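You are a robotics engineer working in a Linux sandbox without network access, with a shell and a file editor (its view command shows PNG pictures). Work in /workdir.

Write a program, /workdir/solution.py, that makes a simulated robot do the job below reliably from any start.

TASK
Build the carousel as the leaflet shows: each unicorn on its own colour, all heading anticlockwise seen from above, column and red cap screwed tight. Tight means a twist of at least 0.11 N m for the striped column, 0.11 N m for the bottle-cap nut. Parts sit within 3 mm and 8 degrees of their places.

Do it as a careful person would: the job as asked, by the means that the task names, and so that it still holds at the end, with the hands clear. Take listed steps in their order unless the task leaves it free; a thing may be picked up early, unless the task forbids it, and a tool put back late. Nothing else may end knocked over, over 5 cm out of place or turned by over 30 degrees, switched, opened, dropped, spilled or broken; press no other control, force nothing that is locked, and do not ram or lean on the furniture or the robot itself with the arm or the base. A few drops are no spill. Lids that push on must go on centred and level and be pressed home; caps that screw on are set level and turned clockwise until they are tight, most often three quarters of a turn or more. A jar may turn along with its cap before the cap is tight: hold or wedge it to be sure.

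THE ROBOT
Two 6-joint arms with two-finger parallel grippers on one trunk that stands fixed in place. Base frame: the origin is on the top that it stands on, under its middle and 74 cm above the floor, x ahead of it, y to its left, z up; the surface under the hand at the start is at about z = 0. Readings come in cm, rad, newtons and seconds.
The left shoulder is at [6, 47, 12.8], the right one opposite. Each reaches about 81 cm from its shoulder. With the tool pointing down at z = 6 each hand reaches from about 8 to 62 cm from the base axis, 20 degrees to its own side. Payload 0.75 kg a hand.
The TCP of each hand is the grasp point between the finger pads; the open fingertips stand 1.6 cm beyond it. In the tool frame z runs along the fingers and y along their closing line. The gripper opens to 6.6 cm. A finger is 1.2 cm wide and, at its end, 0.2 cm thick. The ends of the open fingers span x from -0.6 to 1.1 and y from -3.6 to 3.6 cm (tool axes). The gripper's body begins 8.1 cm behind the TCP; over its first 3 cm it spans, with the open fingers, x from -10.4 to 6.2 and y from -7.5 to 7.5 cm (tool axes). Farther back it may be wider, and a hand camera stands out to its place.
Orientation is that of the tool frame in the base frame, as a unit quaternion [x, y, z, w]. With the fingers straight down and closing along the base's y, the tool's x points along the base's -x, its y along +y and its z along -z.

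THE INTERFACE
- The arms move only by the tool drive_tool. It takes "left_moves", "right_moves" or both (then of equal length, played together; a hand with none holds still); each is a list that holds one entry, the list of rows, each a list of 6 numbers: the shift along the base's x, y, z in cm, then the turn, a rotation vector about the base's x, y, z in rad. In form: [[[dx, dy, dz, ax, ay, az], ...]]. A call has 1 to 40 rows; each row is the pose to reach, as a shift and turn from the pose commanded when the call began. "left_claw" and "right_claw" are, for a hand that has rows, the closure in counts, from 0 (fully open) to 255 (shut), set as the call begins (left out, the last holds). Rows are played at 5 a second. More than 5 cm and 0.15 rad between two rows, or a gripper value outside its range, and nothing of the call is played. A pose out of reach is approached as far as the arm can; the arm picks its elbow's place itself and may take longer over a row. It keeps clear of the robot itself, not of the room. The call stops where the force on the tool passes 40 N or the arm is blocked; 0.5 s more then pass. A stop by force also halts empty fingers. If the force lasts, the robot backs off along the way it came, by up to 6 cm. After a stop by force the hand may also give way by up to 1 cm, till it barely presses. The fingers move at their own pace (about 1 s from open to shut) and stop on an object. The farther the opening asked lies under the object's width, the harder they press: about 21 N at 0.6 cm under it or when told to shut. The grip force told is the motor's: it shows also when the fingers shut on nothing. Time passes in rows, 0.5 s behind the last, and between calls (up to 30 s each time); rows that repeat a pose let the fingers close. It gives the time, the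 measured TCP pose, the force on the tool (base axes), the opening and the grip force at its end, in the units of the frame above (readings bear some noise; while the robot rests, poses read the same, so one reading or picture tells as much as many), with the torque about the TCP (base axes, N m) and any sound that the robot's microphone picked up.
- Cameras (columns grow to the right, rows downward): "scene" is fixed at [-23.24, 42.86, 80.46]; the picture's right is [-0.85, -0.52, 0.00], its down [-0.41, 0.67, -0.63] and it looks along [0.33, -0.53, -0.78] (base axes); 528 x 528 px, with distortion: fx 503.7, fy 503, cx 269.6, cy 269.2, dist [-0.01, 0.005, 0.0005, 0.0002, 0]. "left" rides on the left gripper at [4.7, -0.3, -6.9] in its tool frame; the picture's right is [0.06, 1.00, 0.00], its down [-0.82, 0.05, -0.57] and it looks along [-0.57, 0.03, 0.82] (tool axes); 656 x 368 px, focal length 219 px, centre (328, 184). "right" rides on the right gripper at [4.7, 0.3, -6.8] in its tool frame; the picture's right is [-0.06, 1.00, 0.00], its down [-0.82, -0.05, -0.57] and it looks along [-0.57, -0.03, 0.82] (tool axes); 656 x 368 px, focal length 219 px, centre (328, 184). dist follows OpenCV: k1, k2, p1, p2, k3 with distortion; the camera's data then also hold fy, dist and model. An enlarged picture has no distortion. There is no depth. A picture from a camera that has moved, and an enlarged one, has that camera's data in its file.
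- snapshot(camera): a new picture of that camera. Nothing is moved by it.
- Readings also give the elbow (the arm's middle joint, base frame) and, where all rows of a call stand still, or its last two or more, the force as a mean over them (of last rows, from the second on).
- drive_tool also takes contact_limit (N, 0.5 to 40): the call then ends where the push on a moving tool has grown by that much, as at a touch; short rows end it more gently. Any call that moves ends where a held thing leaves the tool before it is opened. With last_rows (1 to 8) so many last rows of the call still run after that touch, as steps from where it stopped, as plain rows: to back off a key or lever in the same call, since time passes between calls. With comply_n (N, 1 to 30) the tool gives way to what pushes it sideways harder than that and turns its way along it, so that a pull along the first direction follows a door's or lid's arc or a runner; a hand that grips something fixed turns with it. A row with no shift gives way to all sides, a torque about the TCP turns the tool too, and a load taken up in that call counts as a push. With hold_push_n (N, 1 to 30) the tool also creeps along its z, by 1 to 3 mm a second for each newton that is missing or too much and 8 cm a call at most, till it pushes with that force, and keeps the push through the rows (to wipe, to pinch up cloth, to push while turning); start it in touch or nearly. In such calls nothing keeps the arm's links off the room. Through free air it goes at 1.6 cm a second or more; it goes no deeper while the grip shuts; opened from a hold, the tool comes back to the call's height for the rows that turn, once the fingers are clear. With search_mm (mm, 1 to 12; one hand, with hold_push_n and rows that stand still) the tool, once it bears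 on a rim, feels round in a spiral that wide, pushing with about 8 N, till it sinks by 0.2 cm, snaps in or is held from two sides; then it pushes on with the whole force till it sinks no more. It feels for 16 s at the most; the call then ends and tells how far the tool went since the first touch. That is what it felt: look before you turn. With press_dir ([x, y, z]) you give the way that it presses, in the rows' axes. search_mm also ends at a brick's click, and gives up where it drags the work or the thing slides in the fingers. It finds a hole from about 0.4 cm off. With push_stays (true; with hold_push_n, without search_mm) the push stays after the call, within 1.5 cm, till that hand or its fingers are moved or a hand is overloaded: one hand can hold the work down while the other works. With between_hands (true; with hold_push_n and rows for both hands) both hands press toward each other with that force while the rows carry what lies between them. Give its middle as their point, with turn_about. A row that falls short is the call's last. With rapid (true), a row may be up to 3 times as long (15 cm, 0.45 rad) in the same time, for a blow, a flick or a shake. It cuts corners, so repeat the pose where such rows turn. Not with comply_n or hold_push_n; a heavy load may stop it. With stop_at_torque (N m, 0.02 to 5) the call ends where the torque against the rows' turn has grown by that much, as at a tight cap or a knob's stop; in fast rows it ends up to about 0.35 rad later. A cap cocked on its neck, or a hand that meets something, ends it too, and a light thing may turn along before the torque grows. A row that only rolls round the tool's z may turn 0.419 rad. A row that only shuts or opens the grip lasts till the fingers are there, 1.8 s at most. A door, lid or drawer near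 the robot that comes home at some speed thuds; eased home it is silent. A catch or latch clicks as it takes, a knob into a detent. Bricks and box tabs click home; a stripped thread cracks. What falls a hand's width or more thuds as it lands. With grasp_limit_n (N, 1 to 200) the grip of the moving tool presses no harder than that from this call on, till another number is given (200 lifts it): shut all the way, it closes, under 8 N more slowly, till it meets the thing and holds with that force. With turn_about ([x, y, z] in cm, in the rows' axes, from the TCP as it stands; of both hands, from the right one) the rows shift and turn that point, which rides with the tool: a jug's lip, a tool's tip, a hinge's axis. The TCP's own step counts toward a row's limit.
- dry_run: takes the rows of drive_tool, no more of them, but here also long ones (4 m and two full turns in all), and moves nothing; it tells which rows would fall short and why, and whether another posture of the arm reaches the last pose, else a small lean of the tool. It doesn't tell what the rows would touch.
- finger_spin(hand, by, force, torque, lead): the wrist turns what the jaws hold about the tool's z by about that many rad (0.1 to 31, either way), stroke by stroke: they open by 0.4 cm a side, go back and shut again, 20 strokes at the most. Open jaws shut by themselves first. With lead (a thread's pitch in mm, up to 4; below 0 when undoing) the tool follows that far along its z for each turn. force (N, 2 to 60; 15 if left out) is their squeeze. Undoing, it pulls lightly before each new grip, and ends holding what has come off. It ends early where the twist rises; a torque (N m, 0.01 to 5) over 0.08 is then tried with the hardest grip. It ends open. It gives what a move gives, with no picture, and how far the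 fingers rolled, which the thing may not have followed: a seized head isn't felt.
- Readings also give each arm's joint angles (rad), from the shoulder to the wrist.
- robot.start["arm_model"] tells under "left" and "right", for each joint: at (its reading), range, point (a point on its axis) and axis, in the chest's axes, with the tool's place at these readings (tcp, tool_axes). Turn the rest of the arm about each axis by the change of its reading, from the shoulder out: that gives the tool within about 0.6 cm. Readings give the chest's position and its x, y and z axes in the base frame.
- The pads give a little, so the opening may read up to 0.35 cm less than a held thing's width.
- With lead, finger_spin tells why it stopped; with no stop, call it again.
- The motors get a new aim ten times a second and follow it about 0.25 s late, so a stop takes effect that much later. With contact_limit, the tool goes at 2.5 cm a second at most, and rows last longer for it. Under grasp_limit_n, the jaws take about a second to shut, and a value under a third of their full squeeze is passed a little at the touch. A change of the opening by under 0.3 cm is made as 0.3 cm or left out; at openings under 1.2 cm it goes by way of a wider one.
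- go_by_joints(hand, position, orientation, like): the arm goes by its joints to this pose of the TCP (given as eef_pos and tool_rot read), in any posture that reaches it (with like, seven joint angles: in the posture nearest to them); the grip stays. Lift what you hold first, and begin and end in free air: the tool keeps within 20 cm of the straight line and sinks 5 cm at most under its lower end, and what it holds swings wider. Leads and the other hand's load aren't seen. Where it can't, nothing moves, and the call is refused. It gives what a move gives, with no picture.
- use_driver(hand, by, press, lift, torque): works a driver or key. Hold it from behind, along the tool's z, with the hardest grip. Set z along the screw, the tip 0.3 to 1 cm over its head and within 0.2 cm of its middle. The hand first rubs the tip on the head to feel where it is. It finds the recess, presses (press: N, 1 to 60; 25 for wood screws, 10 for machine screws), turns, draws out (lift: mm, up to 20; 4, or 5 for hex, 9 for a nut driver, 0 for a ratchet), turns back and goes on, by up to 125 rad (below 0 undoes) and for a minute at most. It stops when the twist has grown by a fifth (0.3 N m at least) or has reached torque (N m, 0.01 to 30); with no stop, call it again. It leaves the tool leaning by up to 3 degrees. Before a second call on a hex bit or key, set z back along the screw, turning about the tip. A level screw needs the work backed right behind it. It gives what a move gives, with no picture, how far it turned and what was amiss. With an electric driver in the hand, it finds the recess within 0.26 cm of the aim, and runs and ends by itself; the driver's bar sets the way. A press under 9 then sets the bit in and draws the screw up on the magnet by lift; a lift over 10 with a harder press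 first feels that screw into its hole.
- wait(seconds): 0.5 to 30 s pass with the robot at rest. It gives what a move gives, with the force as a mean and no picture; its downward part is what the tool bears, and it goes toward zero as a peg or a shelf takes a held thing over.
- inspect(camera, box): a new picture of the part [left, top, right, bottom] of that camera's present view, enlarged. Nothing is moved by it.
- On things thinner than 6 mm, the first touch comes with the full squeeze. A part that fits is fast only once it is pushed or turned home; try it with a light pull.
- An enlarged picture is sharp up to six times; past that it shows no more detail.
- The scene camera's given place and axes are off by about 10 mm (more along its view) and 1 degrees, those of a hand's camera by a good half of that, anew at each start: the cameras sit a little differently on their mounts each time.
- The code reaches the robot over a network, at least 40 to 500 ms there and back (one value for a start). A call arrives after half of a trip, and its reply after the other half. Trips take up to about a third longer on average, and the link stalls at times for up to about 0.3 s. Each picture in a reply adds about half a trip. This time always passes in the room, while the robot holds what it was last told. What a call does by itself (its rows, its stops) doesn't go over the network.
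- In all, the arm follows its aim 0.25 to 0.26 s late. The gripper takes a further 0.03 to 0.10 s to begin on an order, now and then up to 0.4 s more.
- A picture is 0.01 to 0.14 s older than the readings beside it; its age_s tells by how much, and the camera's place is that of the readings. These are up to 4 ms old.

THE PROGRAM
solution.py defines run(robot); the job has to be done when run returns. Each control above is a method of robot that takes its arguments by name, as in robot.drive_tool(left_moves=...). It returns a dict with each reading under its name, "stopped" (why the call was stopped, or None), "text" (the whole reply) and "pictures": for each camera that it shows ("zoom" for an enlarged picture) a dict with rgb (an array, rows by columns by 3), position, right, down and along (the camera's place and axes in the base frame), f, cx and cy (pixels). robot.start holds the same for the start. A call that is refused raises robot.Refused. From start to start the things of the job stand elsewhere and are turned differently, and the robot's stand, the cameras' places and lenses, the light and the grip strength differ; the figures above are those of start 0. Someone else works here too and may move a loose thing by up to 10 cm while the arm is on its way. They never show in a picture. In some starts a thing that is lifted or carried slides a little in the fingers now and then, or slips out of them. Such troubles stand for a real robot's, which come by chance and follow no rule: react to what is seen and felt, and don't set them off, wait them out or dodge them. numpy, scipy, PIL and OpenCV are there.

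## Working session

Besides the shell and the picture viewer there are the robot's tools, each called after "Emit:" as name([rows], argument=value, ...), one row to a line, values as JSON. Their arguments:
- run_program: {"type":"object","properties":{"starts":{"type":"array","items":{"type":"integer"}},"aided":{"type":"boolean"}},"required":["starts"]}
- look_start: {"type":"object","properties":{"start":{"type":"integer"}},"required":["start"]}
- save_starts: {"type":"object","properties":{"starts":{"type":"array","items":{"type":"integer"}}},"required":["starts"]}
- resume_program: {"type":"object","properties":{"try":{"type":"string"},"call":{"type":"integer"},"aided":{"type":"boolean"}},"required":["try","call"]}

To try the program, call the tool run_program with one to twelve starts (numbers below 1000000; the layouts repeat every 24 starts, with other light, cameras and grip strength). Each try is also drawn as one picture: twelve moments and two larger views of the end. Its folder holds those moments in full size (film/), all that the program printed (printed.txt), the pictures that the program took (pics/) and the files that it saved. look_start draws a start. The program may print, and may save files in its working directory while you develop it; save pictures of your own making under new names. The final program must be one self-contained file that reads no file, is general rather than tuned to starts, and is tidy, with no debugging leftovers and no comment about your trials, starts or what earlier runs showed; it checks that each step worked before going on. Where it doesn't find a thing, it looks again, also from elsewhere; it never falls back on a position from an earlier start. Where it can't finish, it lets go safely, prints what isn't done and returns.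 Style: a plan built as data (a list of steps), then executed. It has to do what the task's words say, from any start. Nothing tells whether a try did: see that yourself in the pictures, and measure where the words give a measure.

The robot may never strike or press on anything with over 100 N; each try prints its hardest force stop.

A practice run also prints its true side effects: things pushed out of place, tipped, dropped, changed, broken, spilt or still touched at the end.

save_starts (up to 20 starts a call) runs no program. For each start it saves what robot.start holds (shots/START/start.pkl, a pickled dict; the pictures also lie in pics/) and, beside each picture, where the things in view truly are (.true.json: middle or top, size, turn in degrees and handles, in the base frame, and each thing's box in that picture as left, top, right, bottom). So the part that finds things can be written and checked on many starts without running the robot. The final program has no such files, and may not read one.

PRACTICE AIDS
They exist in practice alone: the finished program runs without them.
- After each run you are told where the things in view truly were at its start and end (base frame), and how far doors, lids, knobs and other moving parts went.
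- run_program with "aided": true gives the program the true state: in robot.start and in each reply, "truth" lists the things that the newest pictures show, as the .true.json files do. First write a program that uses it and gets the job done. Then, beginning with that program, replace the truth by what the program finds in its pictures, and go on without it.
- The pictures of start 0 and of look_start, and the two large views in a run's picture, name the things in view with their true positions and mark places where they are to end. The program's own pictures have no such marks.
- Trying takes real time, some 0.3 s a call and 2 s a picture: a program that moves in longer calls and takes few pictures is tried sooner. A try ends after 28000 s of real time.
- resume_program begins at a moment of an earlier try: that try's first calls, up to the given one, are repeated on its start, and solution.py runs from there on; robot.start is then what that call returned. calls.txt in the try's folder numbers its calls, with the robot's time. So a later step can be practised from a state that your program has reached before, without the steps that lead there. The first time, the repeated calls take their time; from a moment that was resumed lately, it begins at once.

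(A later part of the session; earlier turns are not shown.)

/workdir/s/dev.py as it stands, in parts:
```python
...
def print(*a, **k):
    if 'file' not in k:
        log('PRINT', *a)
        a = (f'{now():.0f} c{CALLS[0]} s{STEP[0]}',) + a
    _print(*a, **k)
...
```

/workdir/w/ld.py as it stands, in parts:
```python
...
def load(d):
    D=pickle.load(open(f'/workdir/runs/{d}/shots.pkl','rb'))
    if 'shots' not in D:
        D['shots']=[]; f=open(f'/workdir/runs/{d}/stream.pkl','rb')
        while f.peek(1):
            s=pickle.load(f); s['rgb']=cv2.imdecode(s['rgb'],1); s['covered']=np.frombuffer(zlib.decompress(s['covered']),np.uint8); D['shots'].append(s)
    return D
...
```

```bash
cd /workdir; cut -c1-900 runs/075_start141/log.txt | grep -v 'settle\|refit\|relax\|register' | tail -24; cd runs/075_start141;  python -c "
import cv2,numpy as np
I=[cv2.imread(f'z_{n}.png')[::-1,::-1] for n in range(6)]
cv2.imwrite('/workdir/w/o.png',np.vstack([np.hstack(I[:3]),np.hstack(I[3:])]))"
```

```text
817 c457 watcher [16.56, -7.74, 21.54] [-0.03, 0.91, -0.4]
817 c458 [{'name': 'bottle-cap nut', 'centre': [16.3, -2.1, 18.8], 'size': [3.0, 3.0, 1.4], 'yaw': 170.0, 'tilt': 0, 'foot_top_z': [18.1, 19.5]}] ['stopped', 'text', 'time', 'left_eef_pos', 'left_tool_rot', 'left_wrist_force', 'left_wrist_torque', 'left_opening', 'left_grasp_force', 'left_joint angles', 'left_elbow', 'right_eef_pos', 'right_tool_rot', 'right_wrist_force', 'right_wrist_torque', 'right_opening', 'right_grasp_force', 'right_joint angles', 'right_elbow', 'chest position', 'chest axes', 'truth', 'arm_model', '1.31 times; it has an f, cx and cy of its own', 'left_mean force', 'right_mean force', "left joints allow a turn about the tool's z of", 'pictures', "right joints allow a turn about the tool's z of",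 'taken']
819 c463 nut 170 [16.3, -1.9, 19.3] nopy -71 lumn - base -113 [16.2, -2.0, 4.4] F [-5.2, 24.9, -17.8] M [-0.27, -0.13, 0.0] open 2.92
822 c469 nut 170 [16.2, -1.9, 18.8] nopy -71 lumn - base -113 [16.2, -1.9, 3.8] F [1.2, -4.6, 22.9] M [-0.31, -0.08, -0.01] open 2.92
830 c476 TURN 170 push 12 step 0.14 stop False tw 0.06 Fz 8.1 q 8 nut 0 [16.1, -1.9, 18.7] nopy -71 lumn - base -112 [16.1, -1.9, 3.8]
834 c482 nut 1 [16.1, -1.7, 19.0] nopy -71 lumn - base -112 [16.1, -1.6, 4.1] F [-3.3, 17.8, -11.5] M [0.16, -0.05, -0.02] open 2.92
837 c486 PRINT wall 54 peak MB 117
```

View /workdir/w/o.png

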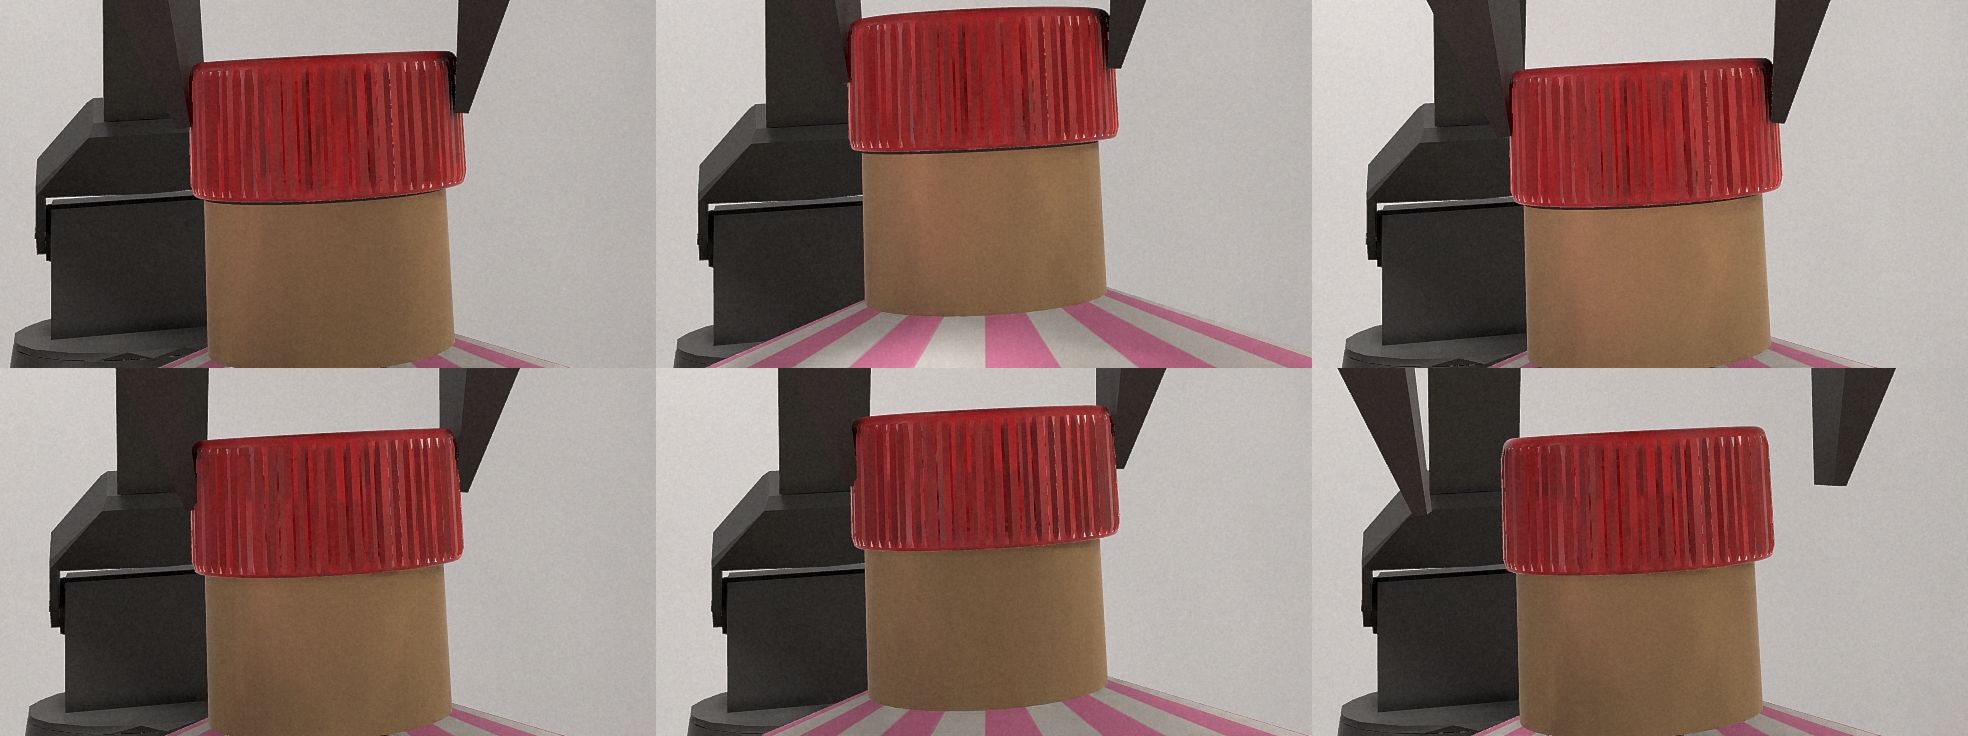

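```bash
cd /workdir/runs/074_start141; python - <<'E'
import cv2,numpy as np,glob,json
J=[f for f in sorted(glob.glob('pics/*_zoom.json')) if 'true' not in f][-11:]
out=[]
for n,j in zip(['0','1h','1','2h','2','3h','3','4h','4','5h','5'],J):
    d=json.load(open(j)); 
    print(n,[round(v,3) for v in d['position']],[round(v,4) for v in d['along']],round(d['f']),round(d['cx']),round(d['cy']))
    if 'h' in n: continue
    I=cv2.imread(f'z_{n}.png')[::-1,::-1]
    r=(I[...,2]*1.-I[...,1])/(I[...,2]*1.+I[...,1]+20)
    xs=np.where(cv2.GaussianBlur(r,(0,0),2)[160:180].mean(0)>.3)[0]; x1=xs.max()
    out.append(cv2.resize(I[40:368,x1-50:x1+50],None,fx=3,fy=3,interpolation=cv2.INTER_CUBIC))
o=np.hstack(out)
for y in range(0,o.shape[0],60): o[y,::4]=(0,255,0)
cv2.imwrite('/workdir/w/o.png',o)
E
```

```text
0 [16.16, -15.95, 19.69] [-0.0039, 0.9845, 0.1754] 1297 292 546
1h [16.17, -15.94, 19.69] [-0.0034, 0.9846, 0.1749] 1297 280 546
1 [16.17, -15.94, 19.69] [-0.0034, 0.9846, 0.1748] 1297 280 546
2h [16.17, -15.93, 19.68] [-0.0031, 0.9847, 0.1744] 1297 275 540
2 [16.17, -15.93, 19.68] [-0.003, 0.9847, 0.1743] 1297 275 540
3h [16.17, -15.93, 19.67] [-0.0028, 0.9848, 0.1739] 1297 280 540
3 [16.18, -15.93, 19.67] [-0.0028, 0.9848, 0.1739] 1297 280 540
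4h [16.18, -15.95, 19.67] [-0.0024, 0.9849, 0.1735] 1297 298 534
4 [16.18, -15.95, 19.67] [-0.0024, 0.9849, 0.1734] 1297 298 534
5h [16.18, -15.95, 19.66] [-0.0023, 0.9849, 0.1732] 1297 310 534
5 [16.18, -15.95, 19.66] [-0.0023, 0.9849, 0.1732] 1297 310 534
```

View /workdir/w/o.png

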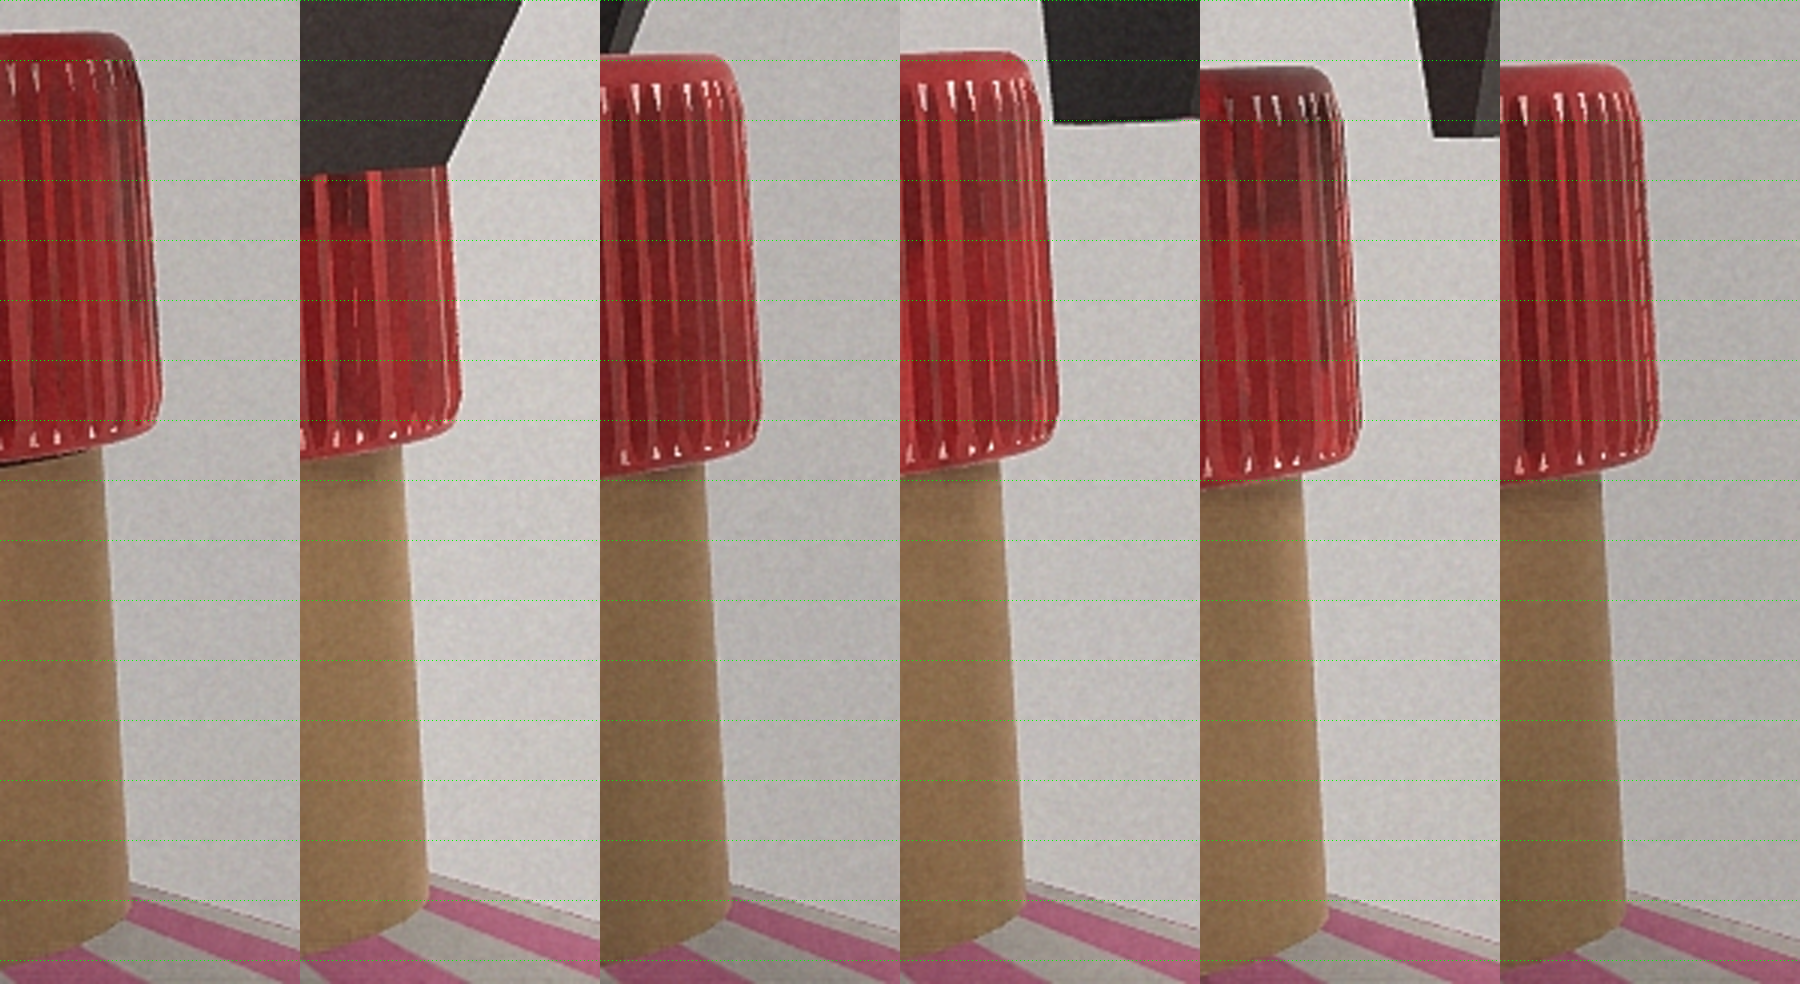

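```bash
cd /workdir; ls s w runs | head -150; wc -l s/*.py
```

```text
runs:
003_start23
004_start1
005_start1
006_start1
007_start1
007_start4
008_start1
008_start13
009_start1
010_start1
011_start0
011_start10
011_start13
011_start2
011_start23
011_start3
011_start5
011_start7
012_start13
012_start5
013_start13
013_start5
014_start5
015_start5
016_start5
017_start5
018_start5
019_start5
020_start13
020_start2
020_start5
021_start5
022_start5
023_start13
024_start5
025_start13
025_start5
026_start5
027_start5
028_start5
029_start5
030_start5
031_start5
032_start5
033_start5
034_start5
035_start5
036_start5
037_start5
038_start5
039_start5
040_start5
041_start5
042_start5
043_start25
043_start27
043_start28
043_start30
043_start32
043_start35
043_start37
043_start41
043_start43
043_start44
043_start46
043_start47
044_start2
045_start2
046_start2
047_start24
047_start26
047_start29
047_start31
047_start33
047_start34
047_start36
047_start38
047_start39
047_start40
047_start42
047_start45
048_start26
049_start26
050_start24
051_start24
052_start2
053_start48
053_start49
053_start50
053_start51
053_start52
053_start53
053_start54
053_start55
053_start56
053_start57
053_start58
053_start59
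054_start60
054_start61
054_start62
054_start63
054_start64
054_start65
054_start66
054_start67
054_start68
054_start69
054_start70
054_start71
055_start84
055_start85
055_start86
055_start87
055_start88
055_start89
055_start90
055_start91
055_start92
055_start93
055_start94
055_start95
056_start95
057_start100
057_start101
057_start102
057_start103
057_start104
057_start105
057_start106
057_start119
057_start96
057_start97
057_start98
057_start99
058_start107
058_start108
058_start109
058_start110
058_start111
058_start112
058_start113
058_start114
058_start115
058_start116
058_start117
058_start118
059_start114
060_start110
    96 s/a_geo.py
   250 s/b_vis.py
   342 s/c_parts.py
   374 s/d_arm.py
   199 s/dev.py
   263 s/e_cell.py
   549 s/f_job.py
    45 s/g_plan.py
     1 s/res.py
  2119 total
```

```bash
cd /workdir/s; cat d_arm.py
```

```text
# ---------------------------------------------------------------- the arms

JOINTS = [0, 1, 3, 4, 5, 6]
OPEN = 6.6
ROLL = 2.8  # how far the wrist turns either way
STIFFNESS = 20000  # of the big joints, in N cm for each radian
LEAD = .125 / (2 * np.pi)  # the threads' way for each radian


def finger_outline(opening):
    """The edges of both fingers that the hand's camera sees, in the tool frame."""
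    edges = []
    for sign in (-1, 1):
        near, far, root, back, heel = (np.array([x, sign * (y + opening / 2), z]) for x, y, z in (
            (.99, -.005, 1.61), (.031, -.018, 1.594), (-1.549, .426, -2.7), (.989, .193, 1.61), (1.557, 1.432, -1.2)))
        edges += [line(.9 * near + .1 * far, .1 * near + .9 * far, 14, (0, -sign, 0), 'black', 'lit', darker=1),
                  line(.97 * far + .03 * root, root, 40, (0, -sign, 0), 'black', 'lit', darker=1),
                  line(.97 * back + .03 * heel, heel, 40, (1, 0, 0), 'black', 'lit', darker=1)]
    return edges


def cover_fingers(view, opening):
    """Masks the fingers in a view from their own hand, given in the tool frame."""
    corners = np.array([(.99, 0, 1.61), (.03, 0, 1.59), (-2.7, .75, -5.8), (-2.7, 20, -5.8), (1.8, 40, -2.3),
                        (1.8, 1.9, -2.3), (.99, .19, 1.61)]) + [0, opening / 2, 0]
    for sign in (-1, 1):
        uv = np.round(view.project(corners * [1, sign, 1])).clip(-30000, 30000).astype(np.int32)
        cv2.fillPoly(view.covered, [uv], 1)
        cv2.polylines(view.covered, [uv], True, 1, 5)


# The hand's convex pieces, each between two rectangles (x, x, y, y, z): finger, its root, rail, camera, motor, wrist.
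HAND = np.array([((0, 1, 0, .2, TIP), (-2.7, 2.8, 0, 3.2, -6)), ((-2.7, 2.8, 0, 3.2, -6), (-2.7, 2.8, 0, 3.2, -8)),
                 ((-2.7, 2.7, -7.5, 7.5, -8.1), (-3.5, 3.5, -7.5, 7.5, -12)),
                 ((3.2, 6.2, -2.2, 2.2, -6.5), (3.2, 6.5, -2.2, 2.2, -11)),
                 ((-10.4, -3.5, -2.5, 2.5, -9), (-10.4, -3.5, -2.5, 2.5, -15)),
                 ((-3.5, 3.5, -3.5, 3.5, -12), (-3.5, 3.5, -3.5, 3.5, -23))])


def hand_pieces(opening):
    """Points that fill each piece of the hand."""
    pieces = [np.array([(x, y, z) for x0, x1, y0, y1, z in np.linspace(*piece, 4)
                        for x in (x0, (x0 + x1) / 2, x1) for y in (y0, (y0 + y1) / 2, y1)]) for piece in HAND]
    return [(piece + [0, opening / 2, 0]) * [1, sign, 1] for piece in pieces[:2] for sign in (-1, 1)] + pieces[2:]


def hand_distance(X, opening):
    """How far points, given in the tool frame, lie from the hand."""
    x, y, z = X[:, 0], np.abs(X[:, 1]) - opening / 2 * (np.arange(len(HAND)) < 2)[:, None], X[:, 2]
    front, back = HAND.transpose(1, 2, 0)[..., None]
    x0, x1, y0, y1, z0 = front + (back - front) * ramp(z, front[4], back[4])
    return np.sqrt(((x - x.clip(x0, x1)) ** 2 + (y - y.clip(y0, y1)) ** 2 + (z - z0) ** 2).min(0))


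class Arm:
    """One arm with its camera. Its poses are the true ones, as far as the flaws of its joints are known."""

    def __init__(self, robot, readings, side):
        self.robot, self.readings, self.side = robot, readings, side
        model = robot.start['arm_model'][side]
        chest = pose(readings['chest position'], np.transpose(readings['chest axes']))
        self.zero, self.limits = np.array(model['at'])[JOINTS], np.array(model['range'])[JOINTS]
        self.limits[3:5] = [-1.9, 1.9], [.3, self.limits[4, 1]]
        self.pivots = moved(chest, model['point'])[JOINTS]
        self.axes = unit(np.array(model['axis'])[JOINTS] @ chest[:3, :3].T)
        self.home = chest @ pose(model['tcp'], Rotation.from_matrix(np.transpose(model['tool_axes'])).as_matrix())
        self.shoulder = self.pivots[1]
        self.flaws = np.zeros(12)  # each joint's offset, then its sag under load
        self.lens = View(robot.start['pictures'][side]).moved(inv(self.chain(self.q)[0]))  # in the tool frame
        self.sign = np.sign(self.shoulder[1])
        self.clockwise = np.sign(self.axes[5] @ self.home[:3, 2])  # the sense of the last joint
        self.tint = np.ones(3, np.float32)  # the camera's colour cast
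        self.aim, self.trim = self.q, np.zeros(6)  # the joints' command, and how far off it they were found to rest
        self.cleared = {}  # what the robot has told about poses near its shoulder
        self.load, self.grip = None, None  # the part in the hand, and its pose in the tool frame

    def reading(self, name):
        return np.array(self.readings[f'{self.side}_{name}'])

    def call(self, control, **arguments):
        try:
            reply = getattr(self.robot, control)(**arguments)
        except self.robot.Refused as refusal:
            raise Trouble(f'the {self.side} arm refused: {refusal}') from None
        self.readings.update({key: value for key, value in reply.items() if key != 'pictures'})
        if self.load:
            self.load.T = self.tool @ self.grip
        return reply

    def chain(self, q):
        """The tool's pose and Jacobian of a flawless arm."""
        T, pivots, axes = np.eye(4), np.zeros((6, 3)), np.zeros((6, 3))
        for i in range(6):
            pivots[i], axes[i] = moved(T, self.pivots[i]), T[:3, :3] @ self.axes[i]
            R = cv2.Rodrigues(axes[i] * (q[i] - self.zero[i]))[0]
            T = pose(pivots[i] - R @ pivots[i], R) @ T
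        T = T @ self.home
        return T, np.r_[np.cross(axes, T[:3, 3] - pivots).T, axes.T]

    def bend(self, q):
        """By how much the joints stand off their readings."""
        T, J = self.chain(q)
        load = J.T @ np.r_[-UP, np.cross(T[:3, :3] @ [-1, 0, -12], -UP)] / 40
        return self.flaws[:6] + self.flaws[6:] * load

    def tool_at(self, q):
        return self.chain(q + self.bend(q))[0]

    @property
    def q(self):
        q = self.reading('joint angles')[JOINTS]
        T, J = self.chain(q)
        return q + np.linalg.lstsq(J[:3], self.reading('eef_pos') - T[:3, 3], rcond=.05)[0]

    @property
    def tool(self):
        return self.tool_at(self.q)

    @property
    def opening(self):
        return float(self.reading('opening'))

    def holds(self, part):
        return max(.35 * part.width, part.width - .45) < self.opening < part.width + .25

    def solve(self, T, near=None):
        """The joint readings that put the tool at T, or None if it is out of reach."""
        wrist = moved(T, [0, 0, -norm(self.home[:3, 3] - self.pivots[4])]) - self.shoulder
        if norm(wrist) > norm(self.pivots[2] - self.shoulder) + norm(self.pivots[4] - self.pivots[2]) - .4:
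            return None
        if near is None:
            was = self.pivots[4] - self.shoulder
            swing = wrap(np.arctan2(wrist[1], wrist[0]) - np.arctan2(was[1], was[0])) * self.axes[0, 2]
            q = np.array([self.zero[0] + swing, norm(wrist) / 30 - 1.5, 3.6 - norm(wrist) / 22, 0, 1.5, 0])
            q[5] = rotvec(inv(self.chain(q)[0]) @ T)[2] * self.clockwise
        else:
            q = near + self.bend(near)
        weights = np.repeat([1, 20], 3)
        for _ in range(40):
            there, J = self.chain(q)
            miss, J = gap_to(there, T) * weights, J * weights[:, None]
            if norm(miss) < .003:
                q = q - self.bend(q - self.bend(q))
                q = wrap(q) if near is None else q
                within, spare = q.clip(self.limits[:, 0] + .03, self.limits[:, 1] - .03), 0 if near is None else .06
                return within if (np.abs(within - q) <= [0, 0, 0, 0, 0, spare]).all() else None
            step = np.linalg.solve(J.T @ J + .3 * np.eye(6), J.T @ miss)
            q += step * min(1, .4 / np.abs(step).max())
        return None

    def ease(self, q):
        """A mark for a posture: 0 for a comfortable one, less for one that is stretched or twisted."""
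        return -float(3 * ramp(q[2], .7, .2) + ramp(abs(q[3]), .5, 1.8) + 2 * ramp(q[4], .7, .3) + ramp(q[4], 1.9, 2.2)
                      + ramp(abs(q[5]), .5, 3) + ramp(abs(q[5]), 2.8, 3))

    def clears_itself(self, T):
        """Whether the hand gets down to T without meeting the robot's own body."""
        key, q = T.round(1).tobytes(), self.solve(T)
        if key not in self.cleared and q[2] > 2.2:
            poses = [self.chain(p)[0] for p in np.linspace(self.aim, self.solve(raised(T, 7), q), 12)]
            rows = [gap_to(poses[0], there).tolist() for there in poses[1:] + [raised(self.chain(q)[0], -.7)]]
            self.cleared[key] = f'{len(rows)} (' not in self.call('dry_run', **{f'{self.side}_moves': [rows]})['text']
        return self.cleared.get(key, True)

    def straight(self, q, T, pace=1.):
        """Joint readings along the straight way from q to T, or None."""
        start, path = self.tool_at(q), []
        gap = gap_to(start, T)
        n = int(max(norm(gap[:3]) / pace, norm(gap[3:]) / .1)) + 1
        for i in range(n):
            q = self.solve(between(start, T, (i + 1) / n), q)
            if q is None:
                return None
            path.append(q)
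        return path

    def rows(self, a, b):
        """How many rows the way by the joints from a to b takes at full pace."""
        poses = [self.chain(q)[0] for q in np.linspace(a, b, 9)]
        gaps = np.array([gap_to(A, B) for A, B in zip(poses, poses[1:])])
        return int(8 * max(norm(gaps[:, :3]).max() / 3.5, norm(gaps[:, 3:]).max() / .115)) + 1

    def droop(self, q):
        """By how much the joints rest off their command, and the half width of their friction."""
        sag = np.array([0, .0155 + .016 * q[1], .0065, 0, 0, 0])
        return sag + self.trim, np.array([.003, .006 + .6 * sag[1], .007, .003, .005, .004])

    def anchor(self):
        """Gives the arm a known command that leaves it where it is."""
        self.trim *= 0
        aim = self.q - self.droop(self.q)[0]
        T = self.chain(aim)[0]
        with suppress(Trouble):
            self.call('go_by_joints', hand=self.side, position=T[:3, 3].tolist(),
                      orientation=Rotation.from_matrix(T[:3, :3]).as_quat().tolist(),
                      like=self.reading('joint angles').tolist())
            self.aim = aim

    def steps(self, a, b):
        """The joint commands that lead from a to b in rows of a length that is allowed."""
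        gap = gap_to(self.chain(a)[0], self.chain(b)[0])
        rows = abs(b[5] - a[5]) / .4 if (a[:5] == b[:5]).all() else max(norm(gap[:3]) / 4.7, norm(gap[3:]) / .145)
        return np.linspace(a, b, int(rows) + 2)[1:]

    def command(self, aims, opening=None, **options):
        """Plays a list of joint commands. Tells why it was stopped, if it was."""
        if opening is not None:
            options[f'{self.side}_claw'] = int(round(255 * (1 - min(opening, OPEN) / OPEN)))
        aims = [aim for a, b in zip([self.aim, *aims], aims) for aim in self.steps(a, b)]
        for first in range(0, len(aims), 24):
            start, batch = self.chain(self.aim)[0], aims[first:first + 24]
            rows = [gap_to(start, self.chain(aim)[0]).tolist() for aim in batch]
            stopped = self.call('drive_tool', **{f'{self.side}_moves': [rows]}, **options)['stopped']
            self.aim = batch[-1]
            if stopped:
                self.aim = self.q
                self.anchor()
            if self.load and not self.holds(self.load):
                raise Trouble(f'the {self.load.name} slipped out of the {self.side} hand')
            if stopped:
                return stopped

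    def play(self, path, **options):
        """Moves along a list of joint readings, with the joints' sag and friction made up for."""
        path = [self.q, *path, path[-1]]
        steps = np.diff(path[:-1], axis=0)
        aims = []
        for q, step in zip(path, [steps[0], *steps, steps[-1]]):
            sag, friction = self.droop(q)
            aims.append(q - sag + .9 * friction * np.clip(step / (.2 * np.abs(step[:5]).max() + .0003), -1, 1))
        return self.command(aims + [path[-1] - sag], **options)

    def way_to(self, *poses, pace=1.):
        path = [self.q]
        for T in poses:
            leg = self.straight(path[-1], T, pace)
            if leg is None:
                raise Trouble(f'the {self.side} hand cannot reach that far')
            path += leg
        return path[1:]

    def slide(self, T, pace=1., **options):
        return self.play(self.way_to(T, pace=pace), **options)

    def settle(self, T, within=.12, rise=1.):
        """Comes down to T through free air, again and again until it rests near enough."""
        path = self.way_to(T)
        for _ in range(5):
            if self.play(path):
                raise Trouble(f'the {self.side} hand met something')
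            self.trim = np.clip(self.trim + .7 * (self.q - path[-1]), -.02, .02)
            miss = norm(gap_to(self.tool, T) * [1, 1, .5, 5, 5, 2])
            if miss < within:
                return
            if miss > .8:
                self.anchor()
            top = self.straight(path[-1], raised(T, rise), 2) or path
            aside = np.maximum(.012 - np.abs(top[-1] - path[-1]), 0) * np.sign(self.q - path[-1])
            path = [path[-1] + share * (top[-1] - path[-1] + aside) for share in (.5, 1, .75, .5, .25, 0)]
        if norm(gap_to(self.tool, T)[:3]) > .7:
            raise Trouble(f'the {self.side} hand does not get to its place')

    def set_opening(self, opening):
        if abs(opening - self.opening) > .1:
            self.command([self.aim] * (5 if abs(opening - self.opening) > 2.5 else 3), opening)

    def wind_back(self):
        """Turns the last joint alone anticlockwise, as far as it goes."""
        self.command([np.r_[self.aim[:5], -self.clockwise * ROLL]])

    def circling(self, axis, turns, push):
        """Leans down with push (N), and gives the commands that then turn the hand clockwise about an upright axis."""
        path, start = [self.q], self.tool
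        for turn in turns:
            path.append(self.solve(pose(axis - turn * LEAD * UP, -turn * UP) @ pose(-axis) @ start, path[-1]))
            if path[-1] is None:
                raise Trouble(f'the {self.side} hand cannot turn that far')
        self.trim *= 0
        aims = np.array(path) - self.droop(path[0])[0] - push * self.chain(path[0])[1][2] / STIFFNESS
        self.command(list(np.linspace(self.aim, aims[0], 4)[1:]))
        return list(aims[2:])

    def relax(self):
        self.command([self.q - self.droop(self.q)[0]] * 2)

    def spin(self, axis, push):
        """Turns as far as the wrist goes. Tells whether the twist rose before that."""
        angle = max(ROLL - self.clockwise * self.q[5], .1)
        aims = self.circling(axis, np.linspace(0, angle, int(angle / .14) + 2), push)
        stopped = self.command(aims, stop_at_torque=.1)
        self.relax()
        return bool(stopped)

    def wring(self, axis, push, wanted):
        """Turns on in small steps until the wrist bears the twist wanted. Gives the most that it bore twice running."""
        twists = [0]
        for aim in self.circling(axis, np.arange(0, 1.2, .05), push):
            self.command([aim] * 2)
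            twists.append(-self.reading('wrist_torque') @ self.tool[:3, 2])
            if min(twists[-2:]) > wanted:
                break
        self.relax()
        return np.minimum(twists[1:], twists[:-1]).max()

    def aimed(self, point, yaw, elevation, distance, off=20):
        """The tool pose from which the camera looks down at a point, off degrees beside the fingers' direction."""
        T, slope = hand_pose((0, 0, 0), yaw, 90 - elevation - off), np.radians(elevation)
        eye = point - distance * (bearing(yaw) * np.cos(slope) - UP * np.sin(slope))
        return shifted(T, eye - moved(T, self.lens.T[:3, 3]))

    def heading(self, point):
        """The yaw of the way from the shoulder to a point."""
        return np.degrees(np.arctan2(point[1] - self.shoulder[1], point[0] - self.shoulder[0]))

    def body(self):
        """Points on the hand and the forearm."""
        tool = self.tool
        forearm = np.linspace(moved(tool, [0, 0, -20]), self.reading('elbow'), 10)
        return np.concatenate([moved(tool, piece) for piece in hand_pieces(self.opening)]
                              + [forearm + 3 * way for way in np.r_[np.eye(3), -np.eye(3)]])

    def picture(self, box=None):
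        """A picture whose camera pose is given in the tool frame, as mounted by design."""
        if box is None:
            view = View(self.call('snapshot', camera=self.side)['pictures'][self.side])
        else:
            view = View(self.call('inspect', camera=self.side, box=[int(round(b)) for b in box])['pictures']['zoom'])
        return view.moved(inv(self.chain(self.q)[0]))

    def find_mount(self):
        """Works out from the fingers' outlines how the camera really sits on the hand."""
        self.set_opening(OPEN)
        self.lens = self.picture()
        middle = self.lens.project([0, 0, 0])
        shots = [(self.lens, self.opening)]
        for opening in (4.5, 2.5):
            self.set_opening(opening)
            shots.append((self.picture(np.r_[middle - [131, 74], middle + [131, 74]]), self.opening))
        across, along = np.linspace(-1.4, 1.4, 5), np.linspace(-2.4, 2.4, 7)
        guesses = [pose(self.lens.T[:3, :3] @ (x, y, z)) for x in across for y in across for z in along]
        fits = [Fit([self.lens], lambda eye: finger_outline(shots[0][1]), guess, (.5, .01)) for guess in guesses]
        best = max(fits, key=lambda fit: fit.merit)
        if best.share < .6:
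            raise Trouble(f'the {self.side} camera does not make out the fingers')
        x = np.r_[best.T[:3, 3], rotvec(best.T)]
        for reach in (4, 2):
            finds = [find_edges(view, finger_outline(opening), pose(x[:3], x[3:]), reach)[0] for view, opening in shots]

            def misses(x):
                return np.concatenate([x / np.repeat([.6, .01], 3)] + [
                    ((uv - view.project(moved(pose(x[:3], x[3:]), X))) * normal).sum(1) / .4
                    for (view, _), (X, uv, normal, _) in zip(shots, finds)])
            x = least_squares(misses, x, loss='soft_l1').x
        self.lens = self.lens.moved(inv(pose(x[:3], x[3:])))
        cover_fingers(self.lens, OPEN)
        return best.share

    def look(self, at=None):
        """A view in the base frame with the fingers masked, enlarged to the points given."""
        tool, box = self.tool, None
        if at is not None:
            size = np.array(self.lens.covered.shape[::-1])
            uv = self.lens.project(moved(inv(tool), at)).clip(0, size)
            span = np.maximum(uv.max(0) - uv.min(0), size / 5)
            span = size * (span / size).max()
            corner = ((uv.max(0) + uv.min(0) - span) / 2).clip(0, size - span)
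            box = np.r_[corner, corner + span] if span[0] < .9 * size[0] else None
        view = self.picture(box)
        view.T, view.image = self.lens.T, view.image / self.tint
        cover_fingers(view, self.opening)
        view.arm, view.q = self, self.q
        return view.moved(tool)
```

```bash
cd /workdir/s; cat g_plan.py; cat ../w/x_lib.py
```

```text
# ---------------------------------------------------------------- the plan

UNICORNS = [f'{colour} unicorn' for colour in COLOURS]
ATTEMPTS = 5

# What is to be done, the step that does it, and the parts that it is about.
PLAN = [('finding the base', Job.calibrate, []),
        ('finding the parts', Job.survey, ['deck', 'canopy', 'column', *UNICORNS, 'cap', 'spacer']),
        ('spacer on the stud', Job.put_on, ['spacer']),
        ('deck on the spacer', Job.put_on, ['deck']),
        ('column on the stud', Job.put_on, ['column']),
        ('column screwed tight', Job.screw, ['column']),
        *[(f'{nth} unicorn on its colour', Job.put_on, UNICORNS)
          for nth in ('first', 'second', 'third', 'fourth', 'fifth')],
        ('unicorns upright', Job.straighten, UNICORNS),
        ('canopy on the column', Job.put_on, ['canopy']),
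        ('cap on the stud', Job.put_on, ['cap']),
        ('cap screwed tight', Job.screw, ['cap']),
        ('hands clear', Job.clear_up, [])]


def carry_out(job, step, names):
    """Does one step, again after each mishap. Tells whether it worked."""
    job.part = None
    for attempt in range(ATTEMPTS):
        try:
            if attempt:
                job.recover()
            step(job, [part for part in job.parts if part.name in names])
            return True
        except Trouble as trouble:
            print(f'Trouble: {trouble}.')
    return False


def run(robot):
    job = Job(robot)
    for n, (_, step, names) in enumerate(PLAN):
        if not carry_out(job, step, names):
            job.give_up()
            print('Not done:', '; '.join(goal for goal, _, _ in PLAN[n:]))
            return
    print('The carousel is built.')

def tru(c, arm):
    seen = {}
    for cam in (c.other(arm).side, arm.side, 'scene'):
        for x in arm.call('snapshot', camera=cam)['truth']:
            seen[x['name']] = x
        if all(any(n in k for k in seen) for n in ('nut', 'striped canopy', 'column', 'carousel base')):
            break
    g = lambda n: next((x for k, x in seen.items() if n in k), None)
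    Y.update({n[-4:]: g(n)['yaw'] for n in ('nut', 'striped canopy', 'column', 'carousel base') if g(n)})
    return ' '.join(f"{n[-4:]} {x['yaw']:.0f}" + (f" {x['centre']}" if n in ('nut', 'carousel base') else '') + (f" t{x['tilt']}" if x['tilt'] else '') if x else f'{n[-4:]} -' for n in ('nut', 'striped canopy', 'column', 'carousel base') for x in [g(n)])
Y, LAST = {}, [0]
def grip_at(c, arm, part, q):
    arm.wind_back = lambda: arm.command([np.r_[arm.aim[:5], arm.clockwise * q]])
    c.regrip(arm, part)
    del arm.wind_back
def twist(arm):
    return -arm.reading('wrist_torque') @ arm.tool[:3, 2]
def turn(c, arm, part, angle, push, step=.14, **k):
    aims = arm.circling(part.place * [1, 1, 0], np.linspace(0, angle, int(abs(angle) / step) + 2), push)
    st = arm.command(aims, **k)
    log('TURN', f'{np.degrees(angle):.0f} push {push} step {step} stop {bool(st)} tw {twist(arm):.2f} Fz {arm.reading("wrist_force")[2]} q {np.degrees(arm.q[5] * arm.clockwise):.0f}', tru(c, arm))
    arm.relax()
def sweep(c, arm, part, push, sign, limit, n, step=.015):
    out = []
    for aim in arm.circling(part.place * [1, 1, 0], sign * np.arange(0, (n + 1) * step, step), push):
        arm.command([aim] * 2)
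        out.append(f'{twist(arm):.2f}'.replace('0.', '.'))
        LAST[0] = sign * twist(arm)
        if LAST[0] > limit:
            break
    log('SW', f'push {push} x{np.degrees(sign * step):.1f}', ' '.join(out), f'Fz {arm.reading("wrist_force")[2]} q {np.degrees(arm.q[5] * arm.clockwise):.0f}', tru(c, arm))
    arm.relax()
def zoom(c, arm, part, name):
    w = c.other(arm)
    p = part.place * [1, 1, 0] + 18.2 * UP
    size = np.array([656, 368])
    uv = w.lens.project(moved(inv(w.tool), p))
    r = w.call('inspect', camera=w.side, box=[int(b) for b in np.r_[uv - [55, 31], uv + [55, 31]]])
    cv2.imwrite(f'z_{name}.png', r['pictures']['zoom']['rgb'][..., ::-1])
def side_view(c, arm, part, elev=(4, 10)):
    w = c.other(arm)
    p = part.place * [1, 1, 0] + 18 * UP
    poses = [w.aimed(p, yaw, e, d, off) for e in elev for d in (15, 18, 22) for yaw in w.heading(p) + np.array([0, 15, -15, 30, -30, 45, -45]) for off in (20, 30, 10, 40)]
    T = next(c.free(w, poses, 2.5))
    c.travel(w, T)
    log('watcher', r2(w.tool[:3, 3]), r2(w.tool[:3, 2]))
    return yaw_of(hand_pose((0, 0, 0), 0)) 
```

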